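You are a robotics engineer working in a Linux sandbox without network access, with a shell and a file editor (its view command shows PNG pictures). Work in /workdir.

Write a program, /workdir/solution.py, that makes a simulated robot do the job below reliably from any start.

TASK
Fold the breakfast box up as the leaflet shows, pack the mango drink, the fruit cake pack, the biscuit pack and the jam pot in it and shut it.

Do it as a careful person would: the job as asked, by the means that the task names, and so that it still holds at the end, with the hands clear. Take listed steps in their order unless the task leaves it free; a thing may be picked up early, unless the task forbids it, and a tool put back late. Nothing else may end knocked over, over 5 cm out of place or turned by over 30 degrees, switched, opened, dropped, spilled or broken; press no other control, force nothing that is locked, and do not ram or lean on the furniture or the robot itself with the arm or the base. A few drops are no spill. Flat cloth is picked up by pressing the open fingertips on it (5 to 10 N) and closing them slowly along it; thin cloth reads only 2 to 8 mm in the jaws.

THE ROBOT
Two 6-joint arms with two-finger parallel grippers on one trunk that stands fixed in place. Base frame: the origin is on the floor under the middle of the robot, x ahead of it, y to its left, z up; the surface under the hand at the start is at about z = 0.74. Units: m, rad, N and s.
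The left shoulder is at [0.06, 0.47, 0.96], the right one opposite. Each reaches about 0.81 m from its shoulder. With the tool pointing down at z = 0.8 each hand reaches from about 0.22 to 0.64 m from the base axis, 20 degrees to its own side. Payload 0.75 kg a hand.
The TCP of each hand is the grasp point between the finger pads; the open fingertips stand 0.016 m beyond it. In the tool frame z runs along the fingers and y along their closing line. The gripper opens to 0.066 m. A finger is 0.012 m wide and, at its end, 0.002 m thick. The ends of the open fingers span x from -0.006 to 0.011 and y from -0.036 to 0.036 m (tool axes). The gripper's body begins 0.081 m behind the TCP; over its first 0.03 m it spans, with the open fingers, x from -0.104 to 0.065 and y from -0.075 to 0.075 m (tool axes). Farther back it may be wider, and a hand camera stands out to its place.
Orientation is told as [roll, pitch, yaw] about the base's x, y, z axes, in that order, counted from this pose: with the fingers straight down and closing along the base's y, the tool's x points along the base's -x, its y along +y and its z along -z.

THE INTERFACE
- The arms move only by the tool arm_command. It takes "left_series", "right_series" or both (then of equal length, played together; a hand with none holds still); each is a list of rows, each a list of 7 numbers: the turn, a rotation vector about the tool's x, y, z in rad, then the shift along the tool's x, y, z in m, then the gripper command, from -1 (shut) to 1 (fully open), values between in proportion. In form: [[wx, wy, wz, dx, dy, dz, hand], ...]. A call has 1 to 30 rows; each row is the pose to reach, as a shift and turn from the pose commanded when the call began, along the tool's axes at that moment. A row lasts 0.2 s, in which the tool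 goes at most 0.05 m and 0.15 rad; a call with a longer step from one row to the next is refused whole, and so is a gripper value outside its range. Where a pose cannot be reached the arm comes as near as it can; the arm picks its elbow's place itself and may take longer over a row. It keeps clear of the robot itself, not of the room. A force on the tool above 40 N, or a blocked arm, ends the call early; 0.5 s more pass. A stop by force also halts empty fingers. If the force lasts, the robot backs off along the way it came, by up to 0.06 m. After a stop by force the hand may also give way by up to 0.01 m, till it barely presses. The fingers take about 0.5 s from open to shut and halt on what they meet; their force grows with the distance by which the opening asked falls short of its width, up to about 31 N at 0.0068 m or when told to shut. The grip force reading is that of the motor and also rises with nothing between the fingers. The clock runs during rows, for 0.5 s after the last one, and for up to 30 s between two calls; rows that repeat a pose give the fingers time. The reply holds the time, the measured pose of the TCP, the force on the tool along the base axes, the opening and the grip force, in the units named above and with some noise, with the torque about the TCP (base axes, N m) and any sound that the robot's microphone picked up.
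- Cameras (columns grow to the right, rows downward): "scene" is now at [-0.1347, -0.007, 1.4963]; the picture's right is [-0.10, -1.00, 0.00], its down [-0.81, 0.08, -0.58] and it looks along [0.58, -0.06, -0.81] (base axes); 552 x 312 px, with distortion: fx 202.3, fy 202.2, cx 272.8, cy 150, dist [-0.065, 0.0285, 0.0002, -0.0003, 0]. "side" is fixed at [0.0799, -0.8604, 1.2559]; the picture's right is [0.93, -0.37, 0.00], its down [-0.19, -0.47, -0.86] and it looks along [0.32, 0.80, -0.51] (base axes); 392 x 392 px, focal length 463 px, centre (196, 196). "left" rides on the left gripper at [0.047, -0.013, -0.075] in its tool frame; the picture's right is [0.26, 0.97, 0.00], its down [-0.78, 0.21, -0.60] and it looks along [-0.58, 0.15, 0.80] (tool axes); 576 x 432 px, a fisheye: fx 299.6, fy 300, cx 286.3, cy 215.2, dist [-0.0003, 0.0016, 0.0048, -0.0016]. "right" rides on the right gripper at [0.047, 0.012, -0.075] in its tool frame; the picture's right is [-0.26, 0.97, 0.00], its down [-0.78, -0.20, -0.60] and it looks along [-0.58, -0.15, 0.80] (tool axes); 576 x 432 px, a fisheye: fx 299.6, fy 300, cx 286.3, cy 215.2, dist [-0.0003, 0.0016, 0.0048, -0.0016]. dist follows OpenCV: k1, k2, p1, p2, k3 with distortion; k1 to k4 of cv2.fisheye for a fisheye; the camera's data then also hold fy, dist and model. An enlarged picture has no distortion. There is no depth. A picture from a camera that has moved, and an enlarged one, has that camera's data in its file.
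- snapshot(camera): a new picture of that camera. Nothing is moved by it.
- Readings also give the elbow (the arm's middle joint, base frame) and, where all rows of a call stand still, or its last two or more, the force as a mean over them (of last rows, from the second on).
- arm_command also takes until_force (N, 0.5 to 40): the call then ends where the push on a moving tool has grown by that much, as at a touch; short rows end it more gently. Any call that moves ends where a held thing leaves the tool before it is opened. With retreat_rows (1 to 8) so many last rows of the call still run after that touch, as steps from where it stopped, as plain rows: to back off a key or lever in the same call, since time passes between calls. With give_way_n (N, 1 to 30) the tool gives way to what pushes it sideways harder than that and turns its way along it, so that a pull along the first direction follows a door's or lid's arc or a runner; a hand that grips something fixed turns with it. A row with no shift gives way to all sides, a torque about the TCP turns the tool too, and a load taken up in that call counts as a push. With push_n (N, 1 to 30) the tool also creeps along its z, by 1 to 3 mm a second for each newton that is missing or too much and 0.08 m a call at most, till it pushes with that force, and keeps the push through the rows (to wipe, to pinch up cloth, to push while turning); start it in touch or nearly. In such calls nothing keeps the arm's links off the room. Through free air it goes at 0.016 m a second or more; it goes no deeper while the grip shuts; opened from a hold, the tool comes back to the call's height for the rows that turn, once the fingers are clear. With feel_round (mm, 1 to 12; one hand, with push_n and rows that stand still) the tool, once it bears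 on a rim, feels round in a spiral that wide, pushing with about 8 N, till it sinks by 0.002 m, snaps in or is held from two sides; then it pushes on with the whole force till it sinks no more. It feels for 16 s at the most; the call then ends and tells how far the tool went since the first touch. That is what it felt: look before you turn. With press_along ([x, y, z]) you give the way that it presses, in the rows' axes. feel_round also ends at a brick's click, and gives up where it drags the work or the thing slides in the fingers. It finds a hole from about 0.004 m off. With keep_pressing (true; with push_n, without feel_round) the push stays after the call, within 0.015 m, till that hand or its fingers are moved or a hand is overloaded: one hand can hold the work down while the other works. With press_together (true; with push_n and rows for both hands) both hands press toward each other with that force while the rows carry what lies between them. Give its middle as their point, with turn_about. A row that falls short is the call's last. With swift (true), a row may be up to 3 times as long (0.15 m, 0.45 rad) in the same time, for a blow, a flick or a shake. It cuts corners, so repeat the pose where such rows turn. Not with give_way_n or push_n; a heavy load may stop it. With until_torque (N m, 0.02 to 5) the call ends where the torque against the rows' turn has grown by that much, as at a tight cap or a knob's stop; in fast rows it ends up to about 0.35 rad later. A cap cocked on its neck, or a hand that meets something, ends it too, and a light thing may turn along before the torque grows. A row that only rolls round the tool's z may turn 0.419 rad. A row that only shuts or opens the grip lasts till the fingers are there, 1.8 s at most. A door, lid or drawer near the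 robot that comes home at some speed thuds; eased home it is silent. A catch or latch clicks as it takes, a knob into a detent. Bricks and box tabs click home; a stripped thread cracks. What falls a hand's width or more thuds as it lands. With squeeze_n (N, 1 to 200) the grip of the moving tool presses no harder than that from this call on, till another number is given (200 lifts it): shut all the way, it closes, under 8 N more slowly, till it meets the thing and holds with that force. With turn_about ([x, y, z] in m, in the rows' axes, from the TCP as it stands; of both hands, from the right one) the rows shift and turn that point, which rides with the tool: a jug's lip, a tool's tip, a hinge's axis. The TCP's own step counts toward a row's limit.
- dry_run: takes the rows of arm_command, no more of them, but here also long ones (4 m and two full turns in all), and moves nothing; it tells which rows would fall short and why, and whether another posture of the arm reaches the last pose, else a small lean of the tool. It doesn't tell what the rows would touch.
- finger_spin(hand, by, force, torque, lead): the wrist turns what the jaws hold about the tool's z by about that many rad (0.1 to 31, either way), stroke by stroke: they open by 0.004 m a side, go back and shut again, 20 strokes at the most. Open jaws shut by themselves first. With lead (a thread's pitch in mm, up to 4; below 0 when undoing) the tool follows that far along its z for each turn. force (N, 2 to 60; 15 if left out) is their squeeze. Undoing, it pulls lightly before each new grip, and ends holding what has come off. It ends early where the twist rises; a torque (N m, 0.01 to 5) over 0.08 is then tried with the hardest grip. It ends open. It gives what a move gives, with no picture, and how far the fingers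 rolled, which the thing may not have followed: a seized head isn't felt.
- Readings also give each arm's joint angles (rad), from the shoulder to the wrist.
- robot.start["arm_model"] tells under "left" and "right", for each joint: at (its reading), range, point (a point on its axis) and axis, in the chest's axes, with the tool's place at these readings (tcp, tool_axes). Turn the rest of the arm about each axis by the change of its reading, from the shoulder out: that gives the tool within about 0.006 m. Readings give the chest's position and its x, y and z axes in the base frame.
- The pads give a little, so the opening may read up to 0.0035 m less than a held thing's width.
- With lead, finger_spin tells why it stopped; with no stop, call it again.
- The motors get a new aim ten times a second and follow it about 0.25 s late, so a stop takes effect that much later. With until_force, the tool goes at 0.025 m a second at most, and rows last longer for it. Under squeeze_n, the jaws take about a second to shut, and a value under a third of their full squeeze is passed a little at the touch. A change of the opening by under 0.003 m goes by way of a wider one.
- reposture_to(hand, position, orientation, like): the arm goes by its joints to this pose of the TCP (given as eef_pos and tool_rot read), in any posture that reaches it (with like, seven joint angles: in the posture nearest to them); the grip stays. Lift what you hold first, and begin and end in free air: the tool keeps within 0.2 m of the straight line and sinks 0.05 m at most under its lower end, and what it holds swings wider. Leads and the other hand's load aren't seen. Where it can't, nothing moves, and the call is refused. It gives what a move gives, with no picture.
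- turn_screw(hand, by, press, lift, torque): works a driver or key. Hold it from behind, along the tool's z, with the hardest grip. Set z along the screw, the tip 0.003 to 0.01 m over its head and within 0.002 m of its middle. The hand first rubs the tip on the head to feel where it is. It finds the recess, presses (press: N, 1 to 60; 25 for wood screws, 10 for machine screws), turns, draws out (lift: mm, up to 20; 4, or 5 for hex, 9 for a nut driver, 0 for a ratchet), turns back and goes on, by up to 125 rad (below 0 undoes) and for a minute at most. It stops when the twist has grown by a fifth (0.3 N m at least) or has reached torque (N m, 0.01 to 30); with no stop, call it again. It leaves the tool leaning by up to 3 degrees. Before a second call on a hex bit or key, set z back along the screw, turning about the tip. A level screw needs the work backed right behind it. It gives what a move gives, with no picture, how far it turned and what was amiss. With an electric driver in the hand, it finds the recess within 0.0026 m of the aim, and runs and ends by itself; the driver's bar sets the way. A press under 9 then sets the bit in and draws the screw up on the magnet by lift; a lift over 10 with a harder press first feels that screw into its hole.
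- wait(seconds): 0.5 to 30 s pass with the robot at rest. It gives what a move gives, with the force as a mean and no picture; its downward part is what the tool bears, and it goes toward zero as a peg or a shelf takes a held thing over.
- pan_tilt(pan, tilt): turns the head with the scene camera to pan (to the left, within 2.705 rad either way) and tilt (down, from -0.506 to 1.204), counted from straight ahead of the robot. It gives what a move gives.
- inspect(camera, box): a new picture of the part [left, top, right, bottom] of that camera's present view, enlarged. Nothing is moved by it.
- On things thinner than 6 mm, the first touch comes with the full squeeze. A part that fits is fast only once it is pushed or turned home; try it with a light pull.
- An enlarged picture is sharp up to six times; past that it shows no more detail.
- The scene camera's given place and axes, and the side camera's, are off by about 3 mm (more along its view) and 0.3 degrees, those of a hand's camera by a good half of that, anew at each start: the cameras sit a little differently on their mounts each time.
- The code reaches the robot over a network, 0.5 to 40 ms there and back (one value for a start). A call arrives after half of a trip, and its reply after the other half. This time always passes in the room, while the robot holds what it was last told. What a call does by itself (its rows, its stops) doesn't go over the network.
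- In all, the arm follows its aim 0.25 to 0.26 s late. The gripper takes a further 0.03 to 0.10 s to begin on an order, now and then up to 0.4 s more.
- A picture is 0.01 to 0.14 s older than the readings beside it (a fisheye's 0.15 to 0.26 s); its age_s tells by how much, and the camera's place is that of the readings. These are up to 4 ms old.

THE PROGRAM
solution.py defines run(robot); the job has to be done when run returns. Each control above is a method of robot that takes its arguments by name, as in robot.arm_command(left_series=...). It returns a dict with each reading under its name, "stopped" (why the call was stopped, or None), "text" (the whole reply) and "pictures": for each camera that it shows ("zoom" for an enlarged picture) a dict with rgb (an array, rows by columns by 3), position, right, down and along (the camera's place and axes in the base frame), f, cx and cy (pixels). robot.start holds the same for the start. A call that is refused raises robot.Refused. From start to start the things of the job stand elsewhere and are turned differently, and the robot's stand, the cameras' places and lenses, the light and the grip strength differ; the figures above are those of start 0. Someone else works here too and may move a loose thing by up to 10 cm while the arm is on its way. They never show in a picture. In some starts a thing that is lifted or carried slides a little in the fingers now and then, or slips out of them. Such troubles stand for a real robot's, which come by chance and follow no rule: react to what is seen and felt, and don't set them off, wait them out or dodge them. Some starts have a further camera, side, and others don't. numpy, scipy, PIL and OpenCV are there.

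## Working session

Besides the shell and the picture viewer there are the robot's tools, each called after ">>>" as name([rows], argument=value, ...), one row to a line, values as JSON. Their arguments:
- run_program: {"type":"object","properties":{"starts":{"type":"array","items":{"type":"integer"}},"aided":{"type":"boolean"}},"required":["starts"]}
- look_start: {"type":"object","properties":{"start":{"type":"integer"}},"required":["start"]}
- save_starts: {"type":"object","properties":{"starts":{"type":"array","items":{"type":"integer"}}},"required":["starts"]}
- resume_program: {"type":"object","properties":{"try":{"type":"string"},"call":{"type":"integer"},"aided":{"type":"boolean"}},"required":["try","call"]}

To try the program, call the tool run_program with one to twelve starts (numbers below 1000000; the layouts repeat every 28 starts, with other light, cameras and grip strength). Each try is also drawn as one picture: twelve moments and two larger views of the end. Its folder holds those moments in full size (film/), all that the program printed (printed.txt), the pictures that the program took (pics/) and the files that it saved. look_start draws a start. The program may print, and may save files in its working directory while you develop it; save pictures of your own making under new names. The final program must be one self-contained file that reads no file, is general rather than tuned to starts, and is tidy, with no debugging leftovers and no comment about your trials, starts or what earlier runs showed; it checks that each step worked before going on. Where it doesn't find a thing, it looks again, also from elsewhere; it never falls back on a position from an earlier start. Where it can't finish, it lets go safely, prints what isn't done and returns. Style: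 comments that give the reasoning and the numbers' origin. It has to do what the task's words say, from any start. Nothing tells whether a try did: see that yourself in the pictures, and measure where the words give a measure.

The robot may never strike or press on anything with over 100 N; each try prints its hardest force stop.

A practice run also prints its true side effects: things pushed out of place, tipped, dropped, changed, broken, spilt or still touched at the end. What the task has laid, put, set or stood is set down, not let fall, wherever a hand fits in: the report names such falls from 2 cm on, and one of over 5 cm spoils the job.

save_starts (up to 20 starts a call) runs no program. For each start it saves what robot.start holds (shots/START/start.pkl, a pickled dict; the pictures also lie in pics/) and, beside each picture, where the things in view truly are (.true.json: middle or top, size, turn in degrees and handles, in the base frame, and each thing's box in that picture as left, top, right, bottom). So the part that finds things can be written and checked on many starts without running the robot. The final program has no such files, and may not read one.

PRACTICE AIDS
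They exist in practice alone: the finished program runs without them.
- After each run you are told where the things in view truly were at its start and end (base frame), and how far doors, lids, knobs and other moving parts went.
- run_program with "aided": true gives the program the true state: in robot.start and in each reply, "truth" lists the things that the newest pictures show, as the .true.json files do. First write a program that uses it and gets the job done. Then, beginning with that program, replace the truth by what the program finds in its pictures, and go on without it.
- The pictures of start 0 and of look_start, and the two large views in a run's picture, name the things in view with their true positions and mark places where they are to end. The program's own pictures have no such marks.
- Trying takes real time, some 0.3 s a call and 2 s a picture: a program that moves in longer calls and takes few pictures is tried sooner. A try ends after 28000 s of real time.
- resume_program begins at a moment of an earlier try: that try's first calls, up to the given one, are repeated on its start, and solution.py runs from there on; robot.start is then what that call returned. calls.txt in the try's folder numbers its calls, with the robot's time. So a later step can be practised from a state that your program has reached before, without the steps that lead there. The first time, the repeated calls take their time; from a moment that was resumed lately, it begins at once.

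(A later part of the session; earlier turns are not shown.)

```bash
cd /workdir && cat src/i_job.py src/j_run.py src/g_lid.py; cat dev/mkfinal.py mk.sh dev/e13.py
```

```text
class Job(Packer):
    done = 0

    def in_the_way(self, item):
        """Whether the sliding blank or the folding hands would meet this item."""
        box, outline = self.box, item.outline()[:, :2]
        x, y = (outline * [1, box.mirror]).T
        rim = box.local(np.concatenate(box.rims()[::2]))[::3]
        swept = np.concatenate([box.point(rim, pose) for pose in np.linspace(box.pose, self.place(*PLACES['near']), 6)])
        return (((x < 0.56) & (-0.375 < y) & (y < 0.295)).any()
                or np.linalg.norm(swept[:, None, :2] - outline, axis=2).min() < 0.025)

    def lay_bys(self, item):
        """Free places beside the work, on the item's own side, the nearest first."""
        side = np.sign(item.pose[1])
        ys = np.arange(0.37 if side == self.box.mirror else 0.43, 0.53, 0.03)

        def merit(pose):
            room = min(np.linalg.norm(self.obstacles(item)[:, :2] - pose[:2], axis=1).min(), 0.085)
            return room - 0.05 * np.linalg.norm(pose[:2] - item.pose[:2])

        poses = [np.array([x, side * y, 0]) for x in np.arange(0.4, 0.53, 0.04) for y in ys]
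        return sorted(poses, key=merit, reverse=True)[:2]

    def set_aside(self, item):
        if self.tries:
            self.survey(self.items)
        if self.in_the_way(item):
            self.convey(item, self.lay_bys(item))

    def let_go(self):
        """Stops pushing, opens the fingers a little, draws them out along themselves and parks the hands."""
        paths = {}
        for arm in self.arms:
            tip, R, gap = arm.tip, arm.aim[1], min(arm.opening + 0.02, OPEN / 1000)
            paths[arm] = [(tip, R, arm.gap), (tip, R, gap), (tip, R, gap), (tip - 0.04 * R[:, 2], R, gap)]
        self.move(paths, step=0.015, squeeze_n=200)
        self.park()

    def attempt(self, step, *args, limit=6):
        for self.tries in range(limit):
            try:
                if self.tries:
                    self.let_go()
                    self.find_box()
                return step(*args)
            except Failed as failure:
                if self.tries == limit - 1:
                    raise
                print(f'Trying again: {failure}.')

    def steps(self):
        """The job in the leaflet's order: what each step achieves, its method and its arguments."""
        steps = [('finding the blank', self.calibrate), ('finding the food', self.take_stock)]
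        steps += [('making room', self.set_aside, item) for item in self.items]
        steps += [('folding the sides', self.fold_side, side) for side in ('near', 'far')]
        steps += [('folding the ears', self.fold_ears, side) for side in ('far', 'near')]
        steps += [('folding the front', self.fold_front), ('rolling the front', self.roll_front),
                  ('locking the front', self.seat_tabs), ('raising the lid', self.raise_lid),
                  *(('folding the wings', self.fold_wing, side) for side in SIDES),
                  ('folding the flap', self.fold_flap), ('packing', self.set_out), ('packing', self.take_stock)]
        steps += [(f'packing the {item.name}', self.stow, item) for item in self.items]
        return steps + [('checking the contents', self.count_in), ('shutting the lid', self.shut_lid)]

    def work(self):
        for _, step, *args in self.steps()[self.done:]:
            self.attempt(step, *args)
            self.done += 1
            self.mark(f'{step.__name__}{self.done}')

    def give_up(self, failure):
        left = dict.fromkeys(step[0] for step in self.steps()[self.done:])
        print(f'Giving up: {failure}. Not done: {", ".join(left)}.')
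        try:
            self.let_go()
        except Failed as stop:
            print(f'The hands are not parked: {stop}.')


def run(robot):
    job = Job(robot)
    try:
        job.work()
    except Failed as failure:
        job.give_up(failure)
    else:
        print('The box is folded, packed and shut.')


class LidFolder(Folder):
    def carry(self, x, y, turned, tilt=0):
        self.box.pose[:] = self.place(x, y, turned)
        self.move({self.fore: [self.on_wall(tilt=tilt)]}, step=0.015, swing=0.06, hold=1, carrying=True)

    def raise_lid(self):
        arm = self.rear

        def leading(tilt, back, gap=0, out=0):
            T, pivot = spin(X, tilt), np.array([0, -93, 0])
            R = hand(0, 0, 90 - tilt - back)
            return self.at(pivot + T @ (self.box.folded('lid', (0, 299 + out + back / 10, CARD / 2), back=back) - pivot), R, gap)

        self.grip_wall()
        self.travel({arm: [self.free(arm, 0.37, 0.42, 0.97, 180, 0, 40)]})
        self.move({self.fore: [self.on_wall(tilt=12)]}, swing=0.06)
        self.carry(0.4, -0.02, -12, tilt=28)
        self.move({arm: [leading(27, -2, OPEN, 85)]})
        self.move({arm: [leading(27, -2, gap) for gap in (OPEN, OPEN, 45, 25, 10, 0)]}, step=0.02, hold=2)
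        self.expect_card(arm, 'lid')
        states = (22, 8), (16, 20), (8, 36), (0, 52), (0, 66), (0, 80), (0, 94)
        self.move({self.fore: [self.on_wall(tilt=tilt) for tilt, _ in states], arm: [leading(*state) for state in states]},
                  step=0.02, swing=0.06, hold=5)
        self.say(arm, 'upright')
        self.move({arm: [leading(0, back) for back in (78, 63, 48)] + [leading(0, 48, 45), leading(0, 40, 45), leading(0, 33, 45, 80)]})
        self.box.angles.update(back=26)

    def present(self, ahead):
        """Holds the box by its front wall where the rear hand can work on the lid."""
        if self.tries:
            self.grip_wall()
        self.carry(ahead, -0.01, -10)
        self.locate(creases=['back'])

    def clamping(self, name, spot, heading, tilt, gap=0, out=0, **angles):
        """The fingertips on either side of a spot of the lid's panels; upright: the hand's axes when these stand up."""
        origin, *ends = self.box.folded(name, np.r_[np.zeros((1, 3)), np.eye(3)] + (*spot, CARD / 2), **angles)
        R = (ends - origin).T @ spin(X, -90) @ hand(heading, tilt)
        return self.at(origin - out * R[:, 2], R, gap)

    def catch(self, name, spot, heading, tilt, back):
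        """Comes down round the end of the sloping lid, leads it up to the angle back and grips it."""
        arm, box = self.rear, self.box
        R = hand(heading, 0, 14)

        def under(angle, beyond=0, up=0):
            point = box.folded(name, (spot[0], spot[1] + beyond, 0), back=angle) - up * R[:, 2]
            return self.at(point, R, OPEN, hand(heading).T @ Y * OPEN / 2)

        self.travel({arm: [under(9.5, 42, 110), under(9.5, 42)]}, height=self.headroom())
        self.move({arm: [under(11.5)] + [under(angle, -7) for angle in (20, 32, 44, back - 8)]
                   + [self.clamping(name, spot, heading, tilt, gap, -gap / 9, back=back) for gap in (OPEN, 45, 25, 10, 0)]},
                  step=0.02, hold=2)
        self.expect_card(arm, name)

    def fold_wing(self, side):
        s, name, arm = SIDES[side], side + ' wing', self.rear
        grip = name, (124 * s, 281), 90 + 90 * s, 26 * s
        ahead, back = {'near': (0.432, 68), 'far': (0.39, 58)}[side]

        def bent(angle, gap=0, out=0):
            return self.clamping(*grip, gap, out, **{'back': back, name: angle})

        self.present(ahead)
        self.catch(*grip, back)
        self.move({arm: [bent(angle) for angle in range(8, 159, 15)]}, swing=0.135, hold=25)
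        self.expect_card(arm, name)
        self.move({arm: [bent(angle) for angle in (136, 114, 92)] + [bent(92, 30)] * 3 + [bent(92, 30, 50)] * 2}, swing=0.135)
        self.box.angles.update({name: 88, 'back': 26})
        self.confirm(self.locate(creases=['back']), f'the {name} still stands out', **{name: 0})

    def fold_flap(self):
        arm = self.rear
        grip = 'flap', (0, 328), 0, 0

        def bent(back, angle, gap=0, out=0):
            return self.clamping(*grip, gap, out, back=back, flap=angle)

        self.present(0.39)
        self.catch(*grip, 70)
        self.move({arm: [bent(*state) for state in ((60, 25), (47, 50), (34, 72), (22, 92), (14, 110))]}, step=0.02, hold=8)
        self.say(arm, 'over')
        self.move({arm: [bent(26, 64)] + [bent(26, 64, 30)] * 3 + [bent(26, 64, 30, 60)] * 2}, step=0.02)
        self.box.angles.update(back=24, flap=60)
        self.confirm(self.locate(creases=['back']), 'the flap still stands out', flap=0)

    def set_out(self):
        if self.tries:
            self.grip_wall()
        self.carry(*PLACES['packing'])
        self.press_home()

    def prop_lid(self):
        """Raises a lid that has been pressed down too far for a finger to get under it, by its overhanging flap."""
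        def under_flap(back, away=0, force=0):
            point, normal = self.box.underside('flap', (0, 315.6 + 9), back=back, lid=0)
            return self.at(point - away * normal + away * UP / 2, hand(0, 0, 44), 0, (0, 2, 0), force * normal)

        self.move({self.rear: [under_flap(0, 30), under_flap(0)] + [under_flap(back, 0, 2) for back in range(5, 76, 10)]},
                  step=0.015, hold=10)
        self.say(self.rear, 'propped')
        self.move({self.rear: [under_flap(back) for back in (60, 45, 30)] + [under_flap(20, 50)]})
        self.box.angles['back'] = 20
        self.locate(creases=['back', 'lid'])
        self.note('back', (self.box.angles['back'], self.box.angles['lid']))
        if self.box.angles['back'] + self.box.angles['lid'] < 12:
            raise Failed('the lid does not stay up')

    def shut_lid(self):
        fore, rear, box = self.fore, self.rear, self.box

        def behind(angle, radius, lean, gap):
            point, _ = box.underside('lid', (0, 91.5 + radius), back=angle, lid=bent)
            return self.at(point, hand(0, 0, lean), gap, (0, gap / 2 + 2, 0))

        def on_lid(angle, force=2, backing=0):
            point, normal = box.underside('lid', (0, 142.7 + 57), back=90, lid=max(angle, bent))
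            lean = min(60, np.degrees(np.arccos((93.5 - point[1]) / (OPEN + 2))))
            return self.at(point, hand(0, 0, lean), OPEN, (0, OPEN / 2 + 2, 0), normal * force - Y * backing)

        def before(y, z, force=0):
            return self.at((0, y, z), hand(0, 0, -40), 0, (0, -2, 0), Y * force)

        def on_flap(lid, flap, force=0, away=0):
            point, normal = box.underside('flap', (0, 315.6 + 27), back=90, lid=lid, flap=flap)
            return before(*(point - away * normal)[1:], force)

        def slope(lid, flap):
            box.angles.update(back=90, lid=lid, flap=flap)
            self.confirm(self.locate(creases=['lid']), 'the lid has not come up', back=10, lid=0)
            self.note('slope', round(float(box.angles['lid']), 1))
            return box.angles['lid']

        self.park()
        self.locate(creases=['back', 'lid'])
        self.note('back', (box.angles['back'], box.angles['lid']))
        if box.angles['lid'] < 20:
            bent, sweep = 0, ((5, 265, 36, 0), (6, 212, 36, 0), (15, 203, 36, 0), (28, 198, 38, 0), (42, 192, 44, OPEN),
                              (56, 182, 52, OPEN), (70, 160, 60, OPEN), (82, 125, 60, OPEN))
        else:
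            bent, sweep = 40, ((-15, 220, 60, 0), (0, 100, 60, 0), (20, 92, 60, 0), (40, 92, 60, 0), (55, 92, 60, OPEN),
                               (70, 92, 60, OPEN), (82, 100, 58, OPEN))
        self.travel({fore: [before(-115, 28)], rear: [behind(*sweep[0])]})
        self.move({fore: [before(-94, 28)]}, step=0.01)
        if box.angles['back'] + box.angles['lid'] < 16:
            self.prop_lid()
        self.move({rear: [behind(*state) for state in sweep] + [on_lid(0)]}, step=0.02)
        self.say(rear, 'upright')
        self.move({rear: [on_lid(angle) for angle in (12, 25, 38)]}, step=0.006)
        self.say(rear, 'astride')
        for angles in ((45, 52), (60, 66)):
            self.move({rear: [on_lid(angle) for angle in angles]}, step=0.004, hold=1)
            self.say(rear, (angles, round(1000 * float(np.linalg.norm(rear.aim[0] - rear.tip)))))
            if np.linalg.norm(rear.aim[0] - rear.tip) > 0.013:
                raise Failed('a wing sits on a side wall')
        for lid in (66, 62, 58):
            self.move({fore: [before(-150, 60)], rear: [on_lid(lid)]}, step=0.02, hold=1)
            seen = slope(lid, 58)
            self.move({fore: [on_flap(seen, 30, away=15)]}, step=0.02)
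            states = (45, 0), (62, 0), (84, 3), (108, 6)
            self.move({fore: [on_flap(seen, *state) for state in states], rear: [on_lid(lid, 1, 0.6 * force) for _, force in states]},
                      step=0.009, hold=1)
            self.say(fore, 'flap in')
            self.move({fore: [on_flap(79, 103, 6)], rear: [on_lid(81, 5, 3)]}, step=0.006, hold=1)
            self.say(fore, 'entered')
            if slope(79, 100) > 77.5:
                break
        else:
            raise Failed('the flap sits on the front wall')
        self.move({fore: [before(-100, 70), before(-100, 115)], rear: [on_lid(81, 5)]})
        self.say(fore, 'left')
        self.move({fore: [self.at((0, -62, z), hand(0, 0, -20), push=-force * UP) for z, force in ((110, 0), (80, 0), (56, 2))],
                   rear: [on_lid(81, 5)] * 2 + [on_lid(88)]}, step=0.012, hold=3)
        self.say(fore, 'down')
        self.move({arm: [self.raised(arm, 130)] for arm in self.arms})
        box.angles.update(back=90, lid=90, flap=90)
        self.park()
        self.call('wait', seconds=3)
        # From the head a lid that has sprung up is seen edge on, so both hands look as well.
        self.move({arm: [self.at((0, 260 * self.way(arm), 90), hand(90 * self.way(arm), 0, 25 * self.way(arm)), OPEN)] for arm in self.arms}, hold=2)
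        views = self.locate(*self.arms)
        for otherwise in ({'lid': 0, 'back': 15}, {'lid': 35, 'back': 20}, {'lid': 50, 'back': 50}, {'lid': 75},
                          {'flap': 10}, {'near wing': 30}, {'far wing': 30}):
            self.confirm(views, 'the lid is not shut', **otherwise)
"""builds the self-contained solution.py: src/*.py without the development lines"""
import glob,re
text=''.join(open(f).read() for f in sorted(glob.glob('/workdir/src/*.py')))
text=''.join(l for l in text.splitlines(True) if not re.match(r'\s*self\.(say|note|mark|peek)\(',l))
compile(text,'solution.py','exec')
open('/workdir/solution.py','w').write(text); print(text.count('\n'),'lines')
#!/bin/bash
cd /workdir; cat src/*.py dev/harness.py dev/ex.py "$@" > solution.py
def experiment(robot):
    j=Job(robot); j.work(); j.box_view(); mark(j,'shut')
```

```bash
cd /workdir && cat src/h_pack.py src/d_items.py
```

```text
# Where the food is looked for: what the two arms can reach, and a little more.
REACHED = (0.15, 0.75, -0.72, 0.72)
# Height of the fingertips over the table while they grip food that lies on it.
GRIP_Z = 8.0
# The edge of the plate that the arms stand on, and the far side of the work place, where the leaflet stands.
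PLATE = np.array([(0.2, y, z) for y in np.arange(-0.7, 0.7, 0.01) for z in (0.8, 0.82, 0.845)])
LEAFLET = np.array([(0.65, y, z) for y in np.arange(-0.22, 0.22, 0.01) for z in np.arange(0.76, 1.0, 0.02)])


def elbow_room(tip, R, gap, points):
    """The least distance in mm of these points from the hand: its rail, bracket, camera and fingers."""
    g = 500 * gap
    parts = [(-35, 35, -75, 75, -127, -97), (-106, -30, -25, 25, -141, -91), (27, 63, -33, 33, -111, -76),
             (-11, 11, -g, g, -97, 0)]
    for width, thickness, start, end in ((6, 4, -16, 0), (11, 11, -41, -16), (20, 28, -97, -41)):
        parts += [(-width, width, g, g + thickness, start, end), (-width, width, -g - thickness, -g, start, end)]
    low, high = np.reshape(parts, (-1, 3, 2)).transpose(2, 0, 1)
    mm = ((points - tip) @ R * 1000)[:, None]
    outside = np.maximum(low - mm, mm - high)
    return (np.linalg.norm(np.maximum(outside, 0), axis=-1) + np.minimum(outside.max(-1), 0)).min(initial=50)


class Packer(LidFolder):
    def recognise(self, item, view, radius, limit):
        x, y, _ = item.pose
        found = item.sightings(view, (x - radius, x + radius, y - radius, y + radius))
        self.note(item, found)
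        if found and found[0][0] < limit:
            item.misfit, item.pose, item.size = found[0][0], np.array(found[0][1]), found[0][2]
            return True
        return False

    def lies_still(self, item, arm):
        """Whether the hand's camera finds the item about where it was thought to be."""
        misfit, pose, size = item.misfit, item.pose, item.size
        if not self.recognise(item, self.hand_view(arm), 0.13, 12):
            raise Failed(f'the {item.name} is not under the hand')
        turned = 0 if item.round() else (item.pose[2] - pose[2] + np.pi / 2) % np.pi - np.pi / 2
        item.pose[2] = pose[2] + turned
        still = np.linalg.norm(item.pose[:2] - pose[:2]) < 0.016 and abs(turned) < 0.25
        # Glare on the wrapper takes a part off the coloured patch; the earlier estimate is then the better one.
        if still and item.misfit > max(5, misfit):
            item.misfit, item.pose, item.size = misfit, pose, size
        return still

    def spot(self, item):
        """Looks for the item in the head's picture, then closely at each likely place."""
        for _, pose, _ in item.sightings(self.scene, REACHED)[:4:2]:
            item.pose = np.array(pose)
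            if self.recognise(item, self.head_view(block(200, 300, 40) / 1000 + [*pose[:2], TABLE]), 0.12, 7.5):
                return True
        return False

    def survey(self, items):
        """Finds these items; the arms make way, and at last their own cameras search, if one is hidden."""
        missing = list(items)
        for place in (None, (0.33, 0.13, 1.03), (0.3, 0.45, 1.0), (0.45, 0.62, 1.0)):
            if place:
                self.travel({arm: [self.free(arm, *place)] for arm in self.arms}, height=self.headroom())
            self.look_around()
            missing = [item for item in missing if not self.spot(item)]
            if not missing:
                return
        for place in ((x, y, 0.95) for y in (0.55, 0.35, 0.15) for x in (0.28, 0.44)):
            self.move({arm: [self.free(arm, *place)] for arm in self.arms}, hold=2)
            for arm in self.arms:
                view = self.hand_view(arm)
                for item in list(missing):
                    item.pose = np.array([arm.tip[0] + 0.1, arm.tip[1], 0])
                    if self.recognise(item, view, 0.22, 9):
                        missing.remove(item)
            if not missing:
                return
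        raise Failed(f'the {missing[0].name} is nowhere to be seen')

    def inside(self, item):
        return abs(self.box.local([*item.pose[:2], TABLE])).max() < 90

    def on_card(self, item):
        x, y, _ = self.box.local([*item.pose[:2], TABLE])
        return abs(x) < 90 and -90 < y < 305

    def obstacles(self, item):
        return np.concatenate(self.box.rims() + [other.outline() for other in self.items if other is not item])

    def gripping(self, pose, z, gap, flip, pitch, lean=0):
        """A waypoint over food at this pose, with the fingers closing across it."""
        R = hand(np.degrees(pose[2]) + flip) @ spin(X, lean) @ spin(Y, pitch)
        return np.array([*pose[:2], TABLE + z / 1000]), R, gap / 1000

    def plan_grip(self, item, goals, z):
        """Chooses the arm, how it takes the item and the goal, for most room and reach at both ends."""
        points, width = np.r_[self.obstacles(item), PLATE, LEAFLET], item.size[1]

        def ease(arm, pose, z, *style):
            low, high = (self.gripping(pose, height, *style) for height in (z, 175))
            near = points[np.linalg.norm(points - low[0], axis=1) < 0.2]
            return min(elbow_room(*low, near) + 3, 50 * arm.margin(*low[:2]), 50 * arm.margin(*high[:2]))

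        options = []
        for arm in self.arms:
            for pitch in (0, -10, 10, -20, 20, -30, 30):
                take = max((min(ease(arm, item.pose, GRIP_Z, gap, flip, pitch, lean), 0.6 * (gap - width))
                            - abs(lean) / 4, gap, flip, pitch, lean)
                           for flip in range(0, 360, 30 if item.round() else 180)
                           for gap in (OPEN, width + 8) for lean in (0, -10, 10))
                put = max((min(ease(arm, goal, z, width + 8, flip, pitch), 12), -k, flip)
                          for k, goal in enumerate(goals) for flip in (0, 180))
                options.append((min(take[0], put[0]) + 0.2 * (take[0] + put[0]) - abs(pitch) / 10,
                                (arm, take[1:], goals[-put[1]], (put[2], pitch))))
        score, plan = max(options, key=lambda option: option[0])
        self.note('plan', (round(float(score), 1), plan[0].name, plan[1], plan[3]))
        return score, plan

    def take(self, item, goals, z):
        """Grips the item once the hand's camera has seen it lie still under the fingers; returns the plan."""
        looks = []
        for _ in range(8):
            if not any(looks[-1:]):
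                plan = arm, (gap, *style), _, _ = self.plan_grip(item, goals, z)[1]
            inside = self.on_card(item)
            hover = self.gripping(item.pose, 66 if inside else item.size[2] + 25, OPEN, *style)
            near = np.linalg.norm(hover[0] - arm.tip) < 0.03
            if near:
                self.move({arm: [hover]}, hold=1)
            else:
                self.travel({arm: [hover] * 2, self.other(arm): self.parked(self.other(arm))}, height=self.headroom())
            looks.append(self.lies_still(item, arm))
            if looks[-2:] == [True, True]:
                break
        else:
            raise Failed(f'the {item.name} does not lie still')
        try:
            heights = max(item.size[2] + 12, 62 * inside), GRIP_Z + CARD * inside
            self.move({arm: [self.gripping(item.pose, height, gap, *style) for height in heights]}, step=0.012, until_force=22)
        except OutOfReach:
            if arm.tip[2] > TABLE + (item.size[2] - 9) / 1000:
                raise
        self.move({arm: [(*arm.aim, 0.0)]}, hold=5, squeeze_n=item.squeeze)
        self.say(arm, 'gripped')
        if not -8 < 1000 * arm.opening - item.size[1] < 4:
            raise Failed(f'the {item.name} is not rightly in the fingers')
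        return plan

    def headway(self, item, tip, R, points):
        """The least height of the fingertips that takes the item over these points, even if it slides down to them."""
        length, width, height = np.divide(item.size, 1000)
        points = points[np.linalg.norm((points - tip)[:, :2], axis=1) < 0.2]
        across = unit(R[:, 1] * [1, 1, 0])
        under = (abs((points - tip) @ np.c_[np.cross(UP, across), across]) < [length / 2 + 0.02, width / 2 + 0.015]).all(1)
        z = points[under, 2].max(initial=TABLE) + height + 0.008
        while elbow_room([*tip[:2], z], R, width, np.r_[points, PLATE]) < 6:
            z += 0.01
        return z

    def route(self, arm, item, end, R):
        """Waypoints that carry the item to above end: as low as the things on the way allow, with one rise and one descent."""
        start, points = arm.aim[0], self.obstacles(item)
        shares = np.linspace(0, 1, max(int(np.linalg.norm(end - start) / 0.025) + 2, 10))
        poses = list(zip(start + np.outer(shares, end - start), arm.turning(arm.aim, (end, R), np.minimum(3 * shares, 1))))
        z = np.pad([self.headway(item, *pose, points) for pose in poses], 1, 'edge')
        z = np.minimum(np.maximum.accumulate(z)[2:], np.maximum.accumulate(z[::-1])[:1:-1])
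        return [(np.array([*tip[:2], height]), axes, 0.0) for (tip, axes), height in zip(poses, z)]

    def convey(self, item, goals, floor=0):
        """Picks the item up and sets it down at one of the goals, on a floor so many mm over the table."""
        arm, _, goal, style = self.take(item, goals, GRIP_Z + floor)
        width, origin = arm.opening, arm.aim
        end, R, _ = self.gripping(goal, 1000 * (origin[0][2] - TABLE) + floor - CARD * self.on_card(item), 0, *style)

        def bring(*pose):
            path = self.route(arm, item, *pose)
            for leg, step in ((path[:1], 0.012), (path[1:], 0.028), ([(*pose, 0.0)], 0.012)):
                self.move({arm: leg}, step=step, carrying=True)
                if arm.opening < width - 0.008:
                    raise Failed(f'the {item.name} has slipped out')

        try:
            if floor and self.on_card(item):
                # Food on the lid tips the box, which shifts as it comes down again.
                self.move({arm: [self.raised(arm, 130)]}, step=0.012, hold=3, carrying=True)
                before = self.box.point((0, 0, 0))
                self.find_box()
                self.locate(creases=['back'])
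                end += self.box.point((0, 0, 0)) - before
            bring(end, R)
        except Failed:
            # What is still in the fingers is put back, not dropped.
            self.call('wait', seconds=1.5)
            if arm.opening > 0.02:
                bring(*origin)
            raise
        self.say(arm, 'put')
        item.pose, item.misfit, short = np.r_[end[:2], goal[2]], 0, arm.tip[2] - end[2]
        self.move({arm: [(*arm.aim, min(width + 0.011, OPEN / 1000))]}, hold=2, squeeze_n=200)
        self.move({arm: [self.raised(arm, 75)] * 2}, step=0.02)
        self.lies_still(item, arm)
        if short > 0.02:
            raise Failed(f'the {item.name} has not come down')

    def slot(self, item):
        """The item's place in the box: the jam and the biscuits toward the right arm, the others lengthwise beside them."""
        x, yaw, ys = {'jam pot': (-42, 90, (57, -44)), 'biscuit pack': (38, 0, (49, -41)),
                      'mango drink': (-42, 90, (-17, 32)), 'fruit cake pack': (38, 90, (-22, 33))}[item.name]
        return np.array([*self.box.point((x, ys[self.fore is self.right], 0))[:2], self.box.pose[2] + np.radians(yaw)])

    def take_stock(self):
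        self.park()
        self.survey(self.items)
        self.locate(creases=['back'] if self.box.angles['back'] else [])

    def shift_box(self, aside=0.0):
        self.grip_wall()
        self.carry(*np.add(PLACES['packing'], (0, aside, 0)))
        self.press_home()
        self.take_stock()

    def stow(self, item):
        self.locate(creases=['back'])
        if (abs(self.place(*PLACES['packing']) - self.box.pose) > [0.035, 0.05, 0.25]).any():
            self.shift_box()
        self.park()
        self.survey([item])
        if not self.on_card(item) and self.plan_grip(item, [self.slot(item)], GRIP_Z + CARD)[0] < -3:
            self.shift_box(0.07 * np.sign(self.box.local([*item.pose[:2], TABLE])[1]))
            self.convey(item, self.lay_bys(item))
            self.shift_box()
        self.convey(item, [self.slot(item)], CARD)
        self.locate(creases=['back'])
        # Clear of where the wings and the flap come down.
        x, y, _ = self.box.local(item.outline()).T
        self.note('lies', np.round([abs(x).max(), y.min(), y.max()]))
        if abs(x).max() > 92 or y.min() < -82 or y.max() > 95:
            raise Failed(f'the {item.name} is in the way of the lid')

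    def count_in(self):
        self.park()
        view = self.locate(creases=['back'])[0]
        self.survey([item for item in self.items if not self.recognise(item, view, 0.09, 9)])
        for item in self.items:
            if not self.inside(item):
                self.stow(item)


def block(length, width, height):
    return np.array([(x * length / 2, y * width / 2, z * height) for x in (-1, 1) for y in (-1, 1) for z in (0, 1)])


def pack_shapes(length, width, height):
    return [(size, block(*size)) for size in ((length, width, height), (length, height, width))]


def pot_shapes(across, height, lid):
    ring = [(across / 2 * np.cos(a), across / 2 * np.sin(a)) for a in np.radians(np.arange(0, 360, 15))]
    return [((across, across, height), np.array([(x, y, z) for x, y in ring for z in (height - lid, height)])),
            ((height, across, across),
             np.array([(x, y, z + across / 2) for y, z in ring for x in (height / 2 - lid, height / 2)]))]


def grown(mask, pixels):
    return cv2.dilate(mask, np.ones((pixels, pixels), np.uint8))


COMPASS = np.array([(np.cos(a), np.sin(a)) for a in np.radians(np.arange(0, 360, 10))])


class Item:
    def __init__(self, name, shapes, colour, squeeze):
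        self.name, self.shapes, self.colour, self.squeeze = name, shapes, colour, squeeze
        self.size = shapes[0][0]
        self.pose, self.misfit = None, np.inf

    def round(self):
        return self.size[0] == self.size[1]

    def outline(self):
        """Points along the upper rim and halfway down, in the base frame."""
        rim = COMPASS * self.size[0] / 2 if self.round() else dotted(block(*self.size)[[0, 2, 6, 4], :2].tolist())[0]
        points = np.concatenate([np.c_[rim, np.full(len(rim), share * self.size[2])] for share in (0.5, 1)])
        return points @ turn(UP, self.pose[2]).T / 1000 + [*self.pose[:2], TABLE]

    def sightings(self, view, bounds):
        """For each patch of this item's colour: (misfit in mm, pose, size as it lies)."""
        grid = table_grid(*bounds, 0.001)
        uv = view.project(grid)
        red, yellow, light = (sample(image, uv) for image in (view.red, view.yellow, view.rgb.max(0)))
        mask = (self.colour(red, yellow) & (light > 0.2)).astype(np.uint8)
        mask = cv2.morphologyEx(mask, cv2.MORPH_OPEN, np.ones((3, 3), np.uint8))
        dark = ((light < 0.36) & (grown(mask, 9) == 0)).astype(np.uint8)
        hidden = grown(cv2.erode(dark, np.ones((5, 5), np.uint8)), 19)
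        patches = {}
        for bridge in (9, 39):
            count, labels = cv2.connectedComponents(grown(mask, bridge))
            patches.update((patch.sum(), patch) for patch in (labels * mask == k for k in range(1, count)))
        found = []
        for area, patch in patches.items():
            if not 300 < area < 30000:
                continue
            points = grid[patch][:, :2]
            reach = points @ COMPASS.T
            extent, cut = reach.max(0), hidden[patch][reach.argmax(0)] > 0
            pixel = 1000 * np.linalg.norm(grid[patch].mean(0) - view.pose()[0]) / view.picture['f']
            for order, (size, shape) in enumerate(self.shapes):
                def misfit(pose):
                    corners = shape @ turn(UP, pose[2]).T / 1000 + [*pose[:2], TABLE]
                    over = ((view.shadow(corners) @ COMPASS.T).max(0) - extent) * 1000 + pose[3] * pixel
                    return np.r_[np.where(cut & (over > 0), 0.1 * over, over), 4 * (pose[3] - 1.3)]

                best = min((least_squares(misfit, [*points.mean(0), yaw, 1], x_scale=[0.01, 0.01, 0.3, 1], ftol=1e-4)
                            for yaw in np.arange(0, 6.2, 1.05)), key=lambda result: result.cost)
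                found.append((np.sqrt(np.mean(best.fun ** 2)) + 0.7 * order + 4 * cut.mean(), tuple(best.x[:3]), size))
        return sorted(found)


def orange(red, yellow):
    return (red > 0.3) & (yellow > 0.52) & (red > 0.31 * yellow)


def wine(red, yellow):
    return (red > 0.3) & (yellow < 0.6 * red)


def blue(red, yellow):
    return (red < -0.16) & (yellow < -0.16)


def gold(red, yellow):
    return (yellow > 0.45) & (abs(red) < 0.07 + 0.24 * yellow)


def breakfast():
    return [Item('jam pot', pot_shapes(43, 35, 8), gold, 14),
            Item('biscuit pack', pack_shapes(75, 45, 26), blue, 5),
            Item('mango drink', pack_shapes(84, 46, 33), orange, 14),
            Item('fruit cake pack', pack_shapes(80, 50, 32), wine, 4.5)]
```

```bash
cd /workdir && cat src/b_box.py src/c_sight.py
```

```text
TABLE = 0.74
CARD = 3.0


def whole(half):
    return half + [(-x, y) for x, y in half[::-1]]


def mirrored(outline, sx, sy=1):
    return [(sx * x, sy * y) for x, y in outline]


# name: parent, a point of the crease, the way from the crease to the free edge, outline
PANELS = {
    'base': (None, (0, 0), (0, 1), whole([(96.5, -91.5), (96.5, 91.5)])),
    'front': ('base', (0, -91.5), (0, -1), whole([(96.5, -142.5), (96.5, -91.5)])),
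    'top': ('front', (0, -142.5), (0, -1), whole([(92.5, -149.5), (92.5, -142.5)])),
    'inner': ('top', (0, -149.5), (0, -1),
              whole([(35, -197), (37, -199.7), (69, -199.7), (71, -197), (90, -197), (92.5, -149.5)])),
    'back': ('base', (0, 91.5), (0, 1), whole([(96.5, 91.5), (96.5, 142.7)])),
    'lid': ('back', (0, 142.7), (0, 1), whole([(92, 142.7), (92, 315.6)])),
    'flap': ('lid', (0, 315.6), (0, 1), whole([(86, 315.6), (75, 356)])),
}
EAR = [(98.5, 88), (145, 88), (145, 127), (134, 146), (98.5, 146)]
WING = [(92, 148), (99, 150), (108, 155.5), (117, 165), (134, 194), (134, 290), (92, 306)]
SIDES = {'near': 1, 'far': -1}
for _name, _s in SIDES.items():
    PANELS[_name + ' side'] = ('base', (96.5 * _s, 0), (_s, 0),
                               mirrored([(96.5, -88), (146.5, -88), (146.5, 88), (96.5, 88)], _s))
    PANELS[_name + ' back ear'] = (_name + ' side', (0, 88), (0, 1), mirrored(EAR, _s))
    PANELS[_name + ' front ear'] = (_name + ' side', (0, -88), (0, -1), mirrored(EAR, _s, -1))
    PANELS[_name + ' wing'] = ('lid', (92 * _s, 0), (_s, 0), mirrored(WING, _s))


def dotted(outline, pitch=7.0):
    """The corners of an outline and points between them; also which are no corners."""
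    points, plain = [], []
    for a, b in zip(outline, outline[1:] + outline[:1]):
        n = int(np.hypot(b[0] - a[0], b[1] - a[1]) / pitch) + 1
        points += list(np.linspace(a, b, n, endpoint=False))
        plain += [False] + [True] * (n - 1)
    return np.array(points), np.array(plain)


RIMS = {name: dotted(panel[3]) for name, panel in PANELS.items()}


class Box:
    def __init__(self):
        self.pose = np.zeros(3)
        self.angles = dict.fromkeys(PANELS, 0.0)
        self.mirror = 1

    def axes(self):
        return turn(UP, self.pose[2]) * [self.mirror, 1, 1]

    def point(self, mm, pose=None):
        x, y, yaw = self.pose if pose is None else pose
        return np.multiply(mm, [self.mirror, 1, 1]) @ turn(UP, yaw).T / 1000 + [x, y, TABLE]

    def local(self, point):
        return (np.asarray(point) - [*self.pose[:2], TABLE]) @ self.axes() * 1000

    def folded(self, name, mm, **angles):
        """Where a point of the flat blank is with the creases as they are, or as given."""
        p = np.asarray(mm, float)
        while name != 'base':
            parent, (x, y), (u, v), _ = PANELS[name]
            crease = np.array([x, y, CARD / 2])
            p = (p - crease) @ turn((v, -u, 0), np.radians(angles.get(name, self.angles[name]))).T + crease
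            name = parent
        return p

    def underside(self, name, spot, **angles):
        """A spot on the face of a panel that lay on the table, and the way into the card there."""
        point, above = self.folded(name, [(*spot, 0), (*spot, 1)], **angles)
        return point, above - point

    def rims(self, **angles):
        """The outline of each face of each panel, in the base frame."""
        return [self.point(self.folded(name, np.c_[points, np.full(len(points), z)], **angles))
                for name, (points, _) in RIMS.items() for z in (0, CARD)]


def ramp(x, zero, one):
    return np.clip((x - zero) / (one - zero), 0, 1)


def sample(image, uv):
    uv = np.asarray(uv, np.float32)
    return cv2.remap(image, uv[..., 0], uv[..., 1], cv2.INTER_LINEAR)


def silhouette(outlines, shape):
    mask = np.zeros(shape, np.uint8)
    for uv in outlines:
        cv2.fillPoly(mask, [np.round(np.clip(uv, -3000, 3000) * 16).astype(np.int32)], 1, shift=4)
    return mask


def table_grid(x0, x1, y0, y1, pitch, z=TABLE):
    x, y = np.meshgrid(np.arange(x0, x1, pitch), np.arange(y0, y1, pitch))
    return np.stack([x, y, np.full_like(x, z)], -1)


class View:
    def __init__(self, picture, mount, arm=None):
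        self.picture, self.mount, self.arm = picture, mount, arm
        self.play = np.zeros(6)
        self.told = (np.array(picture['position']),
                     np.column_stack([picture['right'], picture['down'], picture['along']]))
        if arm:
            self.q = arm.q.copy()
            p, R = arm.fk(self.q)
            self.told = R.T @ (self.told[0] - p), R.T @ self.told[1]
        rgb = cv2.GaussianBlur(np.asarray(picture['rgb'], np.float32), (0, 0), 0.8)
        self.shape = rgb.shape[:2]
        seen = sample(rgb, self.project(table_grid(0.25, 0.61, -0.55, 0.55, 0.006))).reshape(-1, 3)
        seen = seen[seen.min(1) > 0]
        if len(seen) < 50:
            seen = rgb.reshape(-1, 3)
        white = np.median(seen[seen[:, 2] >= 0.85 * np.percentile(seen[:, 2], 95)], 0)
        self.rgb = r, g, b = np.moveaxis((rgb + 2) / (white + 2), -1, 0)
        self.red, self.yellow = np.log(r / g), np.log(g / b)
        warm = self.red + self.yellow
        self.tint = r - b
        self.card = (ramp(warm, 0.2, 0.35) * ramp(warm, 1.1, 0.9) * ramp(self.red, 0.45, 0.35)
                     * ramp(self.yellow, 0.08, 0.16) * ramp(r, 0.2, 0.3))
        self.table = ramp(np.hypot(self.red, self.yellow), 0.22, 0.12) * ramp(g, 0.42, 0.55)

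    def pose(self):
        p, R = self.told
        if self.arm:
            p0, R0 = self.arm.fk(self.q + self.arm.offset)
            p, R = p0 + R0 @ p, R0 @ R
        error = self.mount + self.play
        return p + R @ error[:3], R @ rotmat(error[3:])

    def project(self, points):
        p, R = self.pose()
        x, y, z = np.moveaxis((points - p) @ R, -1, 0)
        pic = self.picture
        if pic.get('model') == 'fisheye':
            r = np.hypot(x, y) + 1e-12
            t = np.minimum(np.arctan2(r, z), 1.5)
            scale = t * np.polyval([*pic['dist'][::-1], 1], t * t) / r
            a, b = x * scale, y * scale
        else:
            a, b = x / np.maximum(z, 1e-3), y / np.maximum(z, 1e-3)
            if pic.get('model') == 'radial':
                k1, k2, p1, p2, k3 = pic['dist']
                r2 = a * a + b * b
                scale = np.polyval([k3, k2, k1, 1], r2)
                a, b = (a * scale + 2 * p1 * a * b + p2 * (r2 + 2 * a * a),
                        b * scale + p1 * (r2 + 2 * b * b) + 2 * p2 * a * b)
        return np.stack([pic['cx'] + pic['f'] * a, pic['cy'] + pic.get('fy', pic['f']) * b], -1)

    def shadow(self, points, z=TABLE):
        """Where the lines of sight through these points meet a level plane."""
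        eye = self.pose()[0]
        return (eye + (points - eye) * ((z - eye[2]) / (points[..., 2:] - eye[2])))[..., :2]

    def outline(self, box, **angles):
        return silhouette([self.project(rim) for rim in box.rims(**angles)], self.shape)

    def bare(self, box):
        """The share of the box's silhouette that shows table, not counting what the arms hide."""
        inside = self.outline(box) > 0
        return (self.table[inside].sum() + 1) / ((self.table + self.card)[inside].sum() + 1)

    def doubt(self, box, angles):
        """The pixels that the box would cover only with these other angles: those that show card, and all."""
        only = self.outline(box, **angles) > cv2.dilate(self.outline(box), np.ones((9, 9), np.uint8))
        return np.array([self.card[only].sum(), only.sum()])

    def edges(self, box, reach):
        """Pairs points of the box's silhouette with the nearest change from card to table."""
        outlines = [self.project(rim) for rim in box.rims()]
        mask = silhouette(outlines, self.shape).astype(np.float32)
        along = np.concatenate([np.roll(uv, -1, 0) - np.roll(uv, 1, 0) for uv in outlines])
        twin = np.concatenate([outlines[k ^ 1] for k in range(len(outlines))])
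        plain = np.concatenate([np.tile(flags, 2) for _, flags in RIMS.values()])
        uv = np.concatenate(outlines)
        normal = along[:, ::-1] * [1, -1] / (np.linalg.norm(along, axis=1, keepdims=True) + 1e-9)
        cover = sample(mask, uv[:, None] + normal[:, None] * np.array([-5, -2.5, 2.5, 5])[:, None]) @ [1, 1, -1, -1]
        normal *= np.sign(cover)[:, None]
        inside = (uv > 6).all(1) & (uv < np.array(self.shape[::-1]) - 7).all(1)
        index = np.flatnonzero(plain & inside & (abs(cover) > 1.7) & (((uv - twin) * normal).sum(1) >= 0))
        if not len(index):
            return index, uv[index], normal[index]
        steps = np.arange(-reach - 5, reach + 6)
        line = uv[index, None] + normal[index, None] * steps[:, None]
        card, table, tint = (sample(image, line) for image in (self.card, self.table, self.tint))
        n = 2 * reach + 1
        score = sum(card[:, k:k + n] for k in range(5)) * sum(table[:, k:k + n] for k in range(6, 11)) / 25
        best = np.argmax(score * (1 - 0.3 * abs(steps[5:-5]) / reach), 1)
        near = np.take_along_axis(tint, best[:, None] + np.arange(11), 1)
        on, off = near[:, :2].mean(1), near[:, -2:].mean(1)
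        share = np.clip((near[:, 2:-2] - off[:, None]) / np.maximum(on - off, 0.02)[:, None], 0, 1)
        found = uv[index] + normal[index] * (best - reach + share.sum(1) - 3.5)[:, None]
        good = score[np.arange(len(best)), best] > 0.5
        return index[good], found[good], normal[index][good]


def fit(box, views, unknowns, reaches):
    """unknowns: (container, key, spread) - each is changed in place, held near its value by its spread."""
    spread = np.array([s for _, _, s in unknowns])
    moved = np.zeros(len(unknowns))
    for reach in reaches:
        pairs = [view.edges(box, reach) for view in views]

        def misfit():
            points = np.concatenate(box.rims())
            return np.concatenate([((view.project(points[index]) - found) * normal).sum(1)
                                   for view, (index, found, normal) in zip(views, pairs)])

        r = misfit()
        if len(r) < 12:
            return 0, np.inf
        J = []
        for holder, key, s in unknowns:
            holder[key] += s * 1e-3
            J.append((misfit() - r) / 1e-3)
            holder[key] -= s * 1e-3
        J, step = np.array(J).T, np.zeros(len(unknowns))
        for _ in range(5):
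            weight = 0.2 / (1 + ((r + J @ step) / (0.15 * reach)) ** 2)
            step = np.linalg.solve(J.T @ (J * weight[:, None]) + np.eye(len(step)), -J.T @ (weight * r) - moved)
        moved += step
        for (holder, key, _), change in zip(unknowns, step * spread):
            holder[key] += change
    left = abs(r + J @ step)
    return int((left < 1.5).sum()), float(np.median(left))


def search_box(box, view, yaws):
    """Slides the box's silhouette over the whole table for the place with most card and least table in it."""
    pitch, half = 0.005, 0.55
    grid = table_grid(0.2 - half, 0.65 + half, -0.35 - half, 0.35 + half, pitch)
    evidence = sample(view.card - view.table, view.project(grid))
    evidence[(grid[..., 0] < 0.15) | (grid[..., 0] > 0.8)] = 0
    size, found = int(2 * half / pitch), []
    for yaw in yaws:
        box.pose[2] = yaw
        shape = silhouette([(view.shadow(rim) - box.pose[:2] + half) / pitch for rim in box.rims()], (size, size))
        _, score, _, (i, j) = cv2.minMaxLoc(cv2.matchTemplate(evidence, shape.astype(np.float32), cv2.TM_CCORR))
        found.append((score, shape.sum(), (*(grid[j, i, :2] + half), yaw)))
    score, area, box.pose[:] = max(found)
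    return score, area
```

```bash
cd /workdir && grep -n -A26 "^upright" runs/066_start67/dev.txt | cut -c1-200 | head -40; echo; grep -n -A22 "^bent" runs/066_start66/dev.txt | cut -c1-200 | head -50
```

```text
139:upright 271 468.6 r [  0.8  77.7 214.4] F [ 4. 10. -3.] 1.8 front=90.3 top=88.4 inner=92.2 back=84? lid=10.0 sideR=89.2 sideL=89.2 earBR=90.1? earBL=86.3? earFR=89.8 earFL=89.8 err[ 0.6 -0.6 -0.3]
140-Trying again: ABORT upright.
141-   located (225, 0.008)
142-has front wall 280 484.4 l [  2.9 -89.6  17. ] F [ 1. -1.  6.] 8.3 front=89.7 top=87.4 inner=93.1 back=24.9 lid=-1.4? sideR=89.1 sideL=89.1 earBR=90.0 earBL=88.4 earFR=89.6 earFL=89.6 err[0.9 0.5 
143-has lid 285 495.8 r [ -0.2 258.7 171. ] F [3. 2. 1.] 0.0 front=89.5 top=87.4 inner=93.2 back=76? lid=-1.5 sideR=89.1 sideL=89.1 earBR=90.0? earBL=88.4? earFR=89.6 earFL=89.6 err[-2.8 -7.9 -0.3] ti
144-Trying again: the lid is not between the fingers.
145-   located (214, 0.008)
146-has front wall 294 512.3 l [  1.4 -87.3  16.8] F [-3.  2.  7.] 8.3 front=89.7 top=86.5 inner=94.0 back=27.9? flap=1.4 sideR=89.1 sideL=89.1 earBR=89.8 earBL=88.1 earFR=89.6 earFL=89.6 err[1.5 2.7 
147-has lid 299 523.2 r [ -1.  259.  171.2] F [3. 2. 2.] 0.0 front=89.5 top=86.3 inner=94.2 back=77? lid=-1.0 flap=1.4 sideR=89.1 sideL=89.1 earBR=89.8? earBL=88.1? earFR=89.6 earFL=89.6 err[-0.2 -9.6
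148-Trying again: the lid is not between the fingers.
149-   located (214, 0.008)
150-has front wall 308 539.7 l [  2.8 -90.3  18.2] F [ 6. -5.  4.] 8.3 front=89.7 top=85.8 inner=94.8 back=27.9? flap=1.4 sideR=89.1 sideL=89.1 earBR=89.6 earBL=87.9 earFR=89.6 earFL=89.6 err[0.5 0.1 
151-has lid 313 550.8 r [ -0.4 259.9 170.5] F [3. 2. 1.] 0.0 front=89.5 top=85.6 inner=94.9 back=77? flap=1.4 sideR=89.0 sideL=89.1 earBR=89.6? earBL=87.9? earFR=89.6 earFL=89.6 err[-1.8 -8.7  0.5] ti
152-Trying again: the lid is not between the fingers.
153-   located (215, 0.008)
154-has front wall 322 567.8 l [  2.9 -89.2  15.7] F [-0. -0.  5.] 8.3 front=89.8 top=85.0 inner=95.6 back=27.9? flap=1.4 sideR=89.0 sideL=89.0 earBR=89.5 earBL=87.7 earFR=89.6 earFL=89.6 err[1.  1.2 
155-has lid 327 578.6 r [ -0.4 258.3 170.6] F [3. 1. 1.] 0.0 front=89.5 top=84.9 inner=95.6 back=77? flap=1.4 sideR=89.0 sideL=89.0 earBR=89.5? earBL=87.7? earFR=89.6 earFL=89.6 err[-1.4 -9.9  0.2] ti
156-Trying again: the lid is not between the fingers.
157-   located (216, 0.008)
158-has front wall 336 595.2 l [  2.3 -89.1  16.9] F [-7.  4. 12.] 8.3 front=90.0 top=84.1 inner=96.5 back=27.8? flap=1.4 sideR=89.0 sideL=89.0 earBR=89.3 earBL=87.5 earFR=89.6 earFL=89.6 err[1.  1.4 
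159-has lid 341 606.0 r [ -0.4 258.2 170.3] F [1. 1. 0.] 0.0 front=89.6 top=84.0 inner=96.5 back=77? lid=-1.0 flap=1.4 sideR=89.0 sideL=89.0 earBR=89.3? earBL=87.5? earFR=89.6 earFL=89.6 err[ -1.9 -10
160-experiment:1660 work:1548 attempt:1527 raise_lid:1071 expect_card:853 Error Failed('the lid is not between the fingers')

87:bent 189 306.6 l [   1.2 -139.8    9.6] F [ 4. -4.  5.] 2.4 front=6.6 top=97.3 inner=8.8 sideR=76.5 sideL=91.9 earBR=89.2 earBL=88.2 earFR=86.4 earFL=89.3 err[ 0.1  1.9 -0.3]
88-Trying again: ABORT bent.
89-   located (190, 0.069)
90-   missing [26. 27.  2.]
91-   located (166, 0.032)
92-   missing [-4. -3. -1.]
93-braced 204 336.4 r [-79.4  43.6  12.6] F [-12.  -9.  16.] 42.1 front=13.9 top=49.8 sideR=76.4 sideL=91.1 earBR=89.0 earBL=88.1 earFR=86.1? earFL=84.7 err[ 5.6  3.1 -0.3]
94-   located (153, 0.041)
95-   side 93.46863236941682
96-   located (156, 0.041)
97-felt 210 341.5 l [   4.3 -189.2   -0.3] F [ 5. -2.  3.] 65.9 front=11.8 top=49.8 sideR=76.4? sideL=91.3 earBR=89.0 earBL=88.1 earFR=86.1 earFL=84.9 err[-0.2 -1.2 -0. ]
98-hooked 212 345.8 l [   4.1 -187.     2.6] F [-7.  4. -4.] 65.9 front=11.9 top=49.8 sideR=76.4? sideL=91.2 earBR=89.0 earBL=88.1 earFR=86.1 earFL=84.9 err[-0.2 -0.9 -0.1]
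99-arc 213 349.2 l [   3.2 -174.6   50.4] F [ 1.  0. -4.] 65.9 front=12.0 top=49.8 sideR=76.4? sideL=91.2 earBR=89.0 earBL=88.1 earFR=86.1 earFL=84.9 err[ 0.3 -0.8 -0.3]
100-up 214 352.1 l [   2.8 -118.7   82.8] F [ 6. -5.  2.] 65.9 front=40.4 top=63.1 inner=1.8 sideR=76.4 sideL=90.7 earBR=89.0 earBL=88.1 earFR=86.1 earFL=87.2 err[ 0.5 -1.  -0. ]
101-has front 218 357.0 l [   0.6 -107.2   51.1] F [-4.  1.  1.] 10.5 front=18.4 top=107.3 inner=6.3 sideR=76.9 sideL=91.1 earBR=89.0 earBL=88.1 earFR=86.4 earFL=85.9 err[ 0.5 -1.  -0. ]
102:bent 220 362.9 l [  -0.  -116.5   41.8] F [ 7. 10. 31.] 3.0 top=115.1 inner=7.5 sideR=76.9 sideL=91.6 earBR=89.0 earBL=88.1 earFR=86.4 earFL=85.0 err[ 0.9 -1.  -0. ]
103-back 221 364.9 l [   0.7 -122.3   39.1] F [ 4. -5.  3.] 16.5 front=6.9 top=101.6 inner=4.4 sideR=76.9 sideL=91.2 earBR=89.0 earBL=88.1 earFR=86.4 earFL=85.0 err[ 0.9 -1.  -0. ]
104-MARK fold_front11 222 366.5 front=12.5 top=66.3 inner=1.5 sideR=76.8 sideL=91.2 earBR=89.0 earBL=88.1 earFR=86.4 earFL=85.0 err[ 0.9 -1.  -0. ]
105-   located (197, 0.008)
106-backed 225 372.5 l [ -0.  -89.5  51.9] F [  8. -14.  14.] 41.3 front=63.2 top=105.3 inner=2.8 sideR=81.7 sideL=90.6 earBR=89.0 earBL=88.1 earFR=139.4 earFL=149.9 err[-0.9  0.  -0.2]
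107-(95, 6) 226 374.2 l [ -1.  -66.8  61. ] F [ 12. -17.  25.] 45.6 front=64.3 top=105.1 inner=2.7 sideR=82.4 sideL=90.8 earBR=89.0 earBL=88.1 earFR=143.1 earFL=154.5 err[-0.9  0.  -0.2]
108-(72, 0) 227 375.8 l [ -0.  -83.6  53.5] F [-8.  1.  1.] 45.4 front=66.5 top=102.2 inner=3.1 sideR=80.9 sideL=90.6 earBR=89.0 earBL=88.1 earFR=135.0 earFL=100.7 err[-0.9  0.  -0.2]
109-72 228 378.1 l [ -0.2 -41.1  68.9] F [ 12. -12.  32.] 44.3 front=67.7 top=101.6 inner=4.0 sideR=82.4 sideL=90.8 earBR=89.0 earBL=88.1 earFR=137.5 earFL=107.1 err[-0.9  0.2 -0.2]
110-65 229 380.0 l [  0.1 -44.2  73.2] F [-6.  3. 16.] 43.5 front=67.3 top=101.1 inner=4.5 sideR=82.0 sideL=90.9 earBR=89.0 earBL=88.1 earFR=136.7 earFL=104.0 err[-0.9  0.2 -0.2]
111-63 230 381.8 l [  0.3 -46.3  74.1] F [-8.  3. 14.] 43.7 front=65.3 top=101.6 inner=4.5 sideR=80.8 sideL=91.1 earBR=89.0 earBL=88.1 earFR=133.7 earFL=89.0 err[-0.9  0.2 -0.2]
112-63 231 383.5 l [  0.6 -47.   74.2] F [-9.  5. 13.] 43.5 front=64.8 top=101.8 inner=4.5 sideR=80.6 sideL=91.2 earBR=89.0 earBL=88.1 earFR=133.2 earFL=88.7 err[-0.9  0.2 -0.2]
113-62 232 385.2 l [  0.6 -47.2  74.4] F [-7.  3. 11.] 43.7 front=64.4 top=101.9 inner=4.5 sideR=80.5 sideL=91.2 earBR=89.0 earBL=88.1 earFR=132.7 earFL=88.7 err[-0.9  0.2 -0.2]
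114-62 233 386.9 l [  0.3 -47.4  74.3] F [-8.  3. 11.] 43.7 front=64.0 top=102.1 inner=4.5 sideR=80.4 sideL=91.2 earBR=88.9 earBL=88.1 earFR=132.2 earFL=88.7 err[-0.9  0.2 -0.2]
115-62 234 388.7 l [  0.3 -47.8  74.2] F [-8.  3. 11.] 43.7 front=63.6 top=102.2 inner=4.5 sideR=80.3 sideL=91.2 earBR=88.9 earBL=88.1 earFR=131.8 earFL=88.7 err[-0.9  0.2 -0.2]
116-62 235 390.4 l [  0.4 -48.1  74.3] F [-7.  3. 11.] 44.0 front=63.3 top=102.4 inner=4.5 sideR=80.2 sideL=91.2 earBR=88.9 earBL=88.1 earFR=131.4 earFL=88.7 err[-0.9  0.2 -0.2]
117-62 236 392.2 l [  0.4 -48.4  74.3] F [-6.  2. 11.] 44.0 front=62.9 top=102.5 inner=4.5 sideR=80.1 sideL=91.2 earBR=88.9 earBL=88.1 earFR=131.0 earFL=88.7 err[-0.7  0.2 -0.3]
118-61 237 393.9 l [  0.5 -48.6  74.2] F [-6.  2. 11.] 44.0 front=62.6 top=102.7 inner=4.5 sideR=80.0 sideL=91.2 earBR=88.9 earBL=88.0 earFR=130.7 earFL=88.6 err[-0.7  0.2 -0.3]
119-   !! 238 row 10 (left hand): the force on the tool passed its limit at 40 N (the readings are from after the stop) 
120-Trying again: stopped in row 10 (left hand): the force on the tool passed its limit at 40 N (the readings are from after the stop).
121-   located (183, 0.049)
122-   missing [ 9. 19.  0.]
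123-braced 250 417.1 r [-79.8  44.5  12.4] F [-11.  -6.  16.] 41.3 front=29.7 top=66.5 inner=1.5 sideR=76.7 sideL=85.3 earBR=88.9 earBL=88.0 earFR=86.4? earFL=89.2 err[11.1  5.  -0.5]
124-   located (163, 0.046)
```

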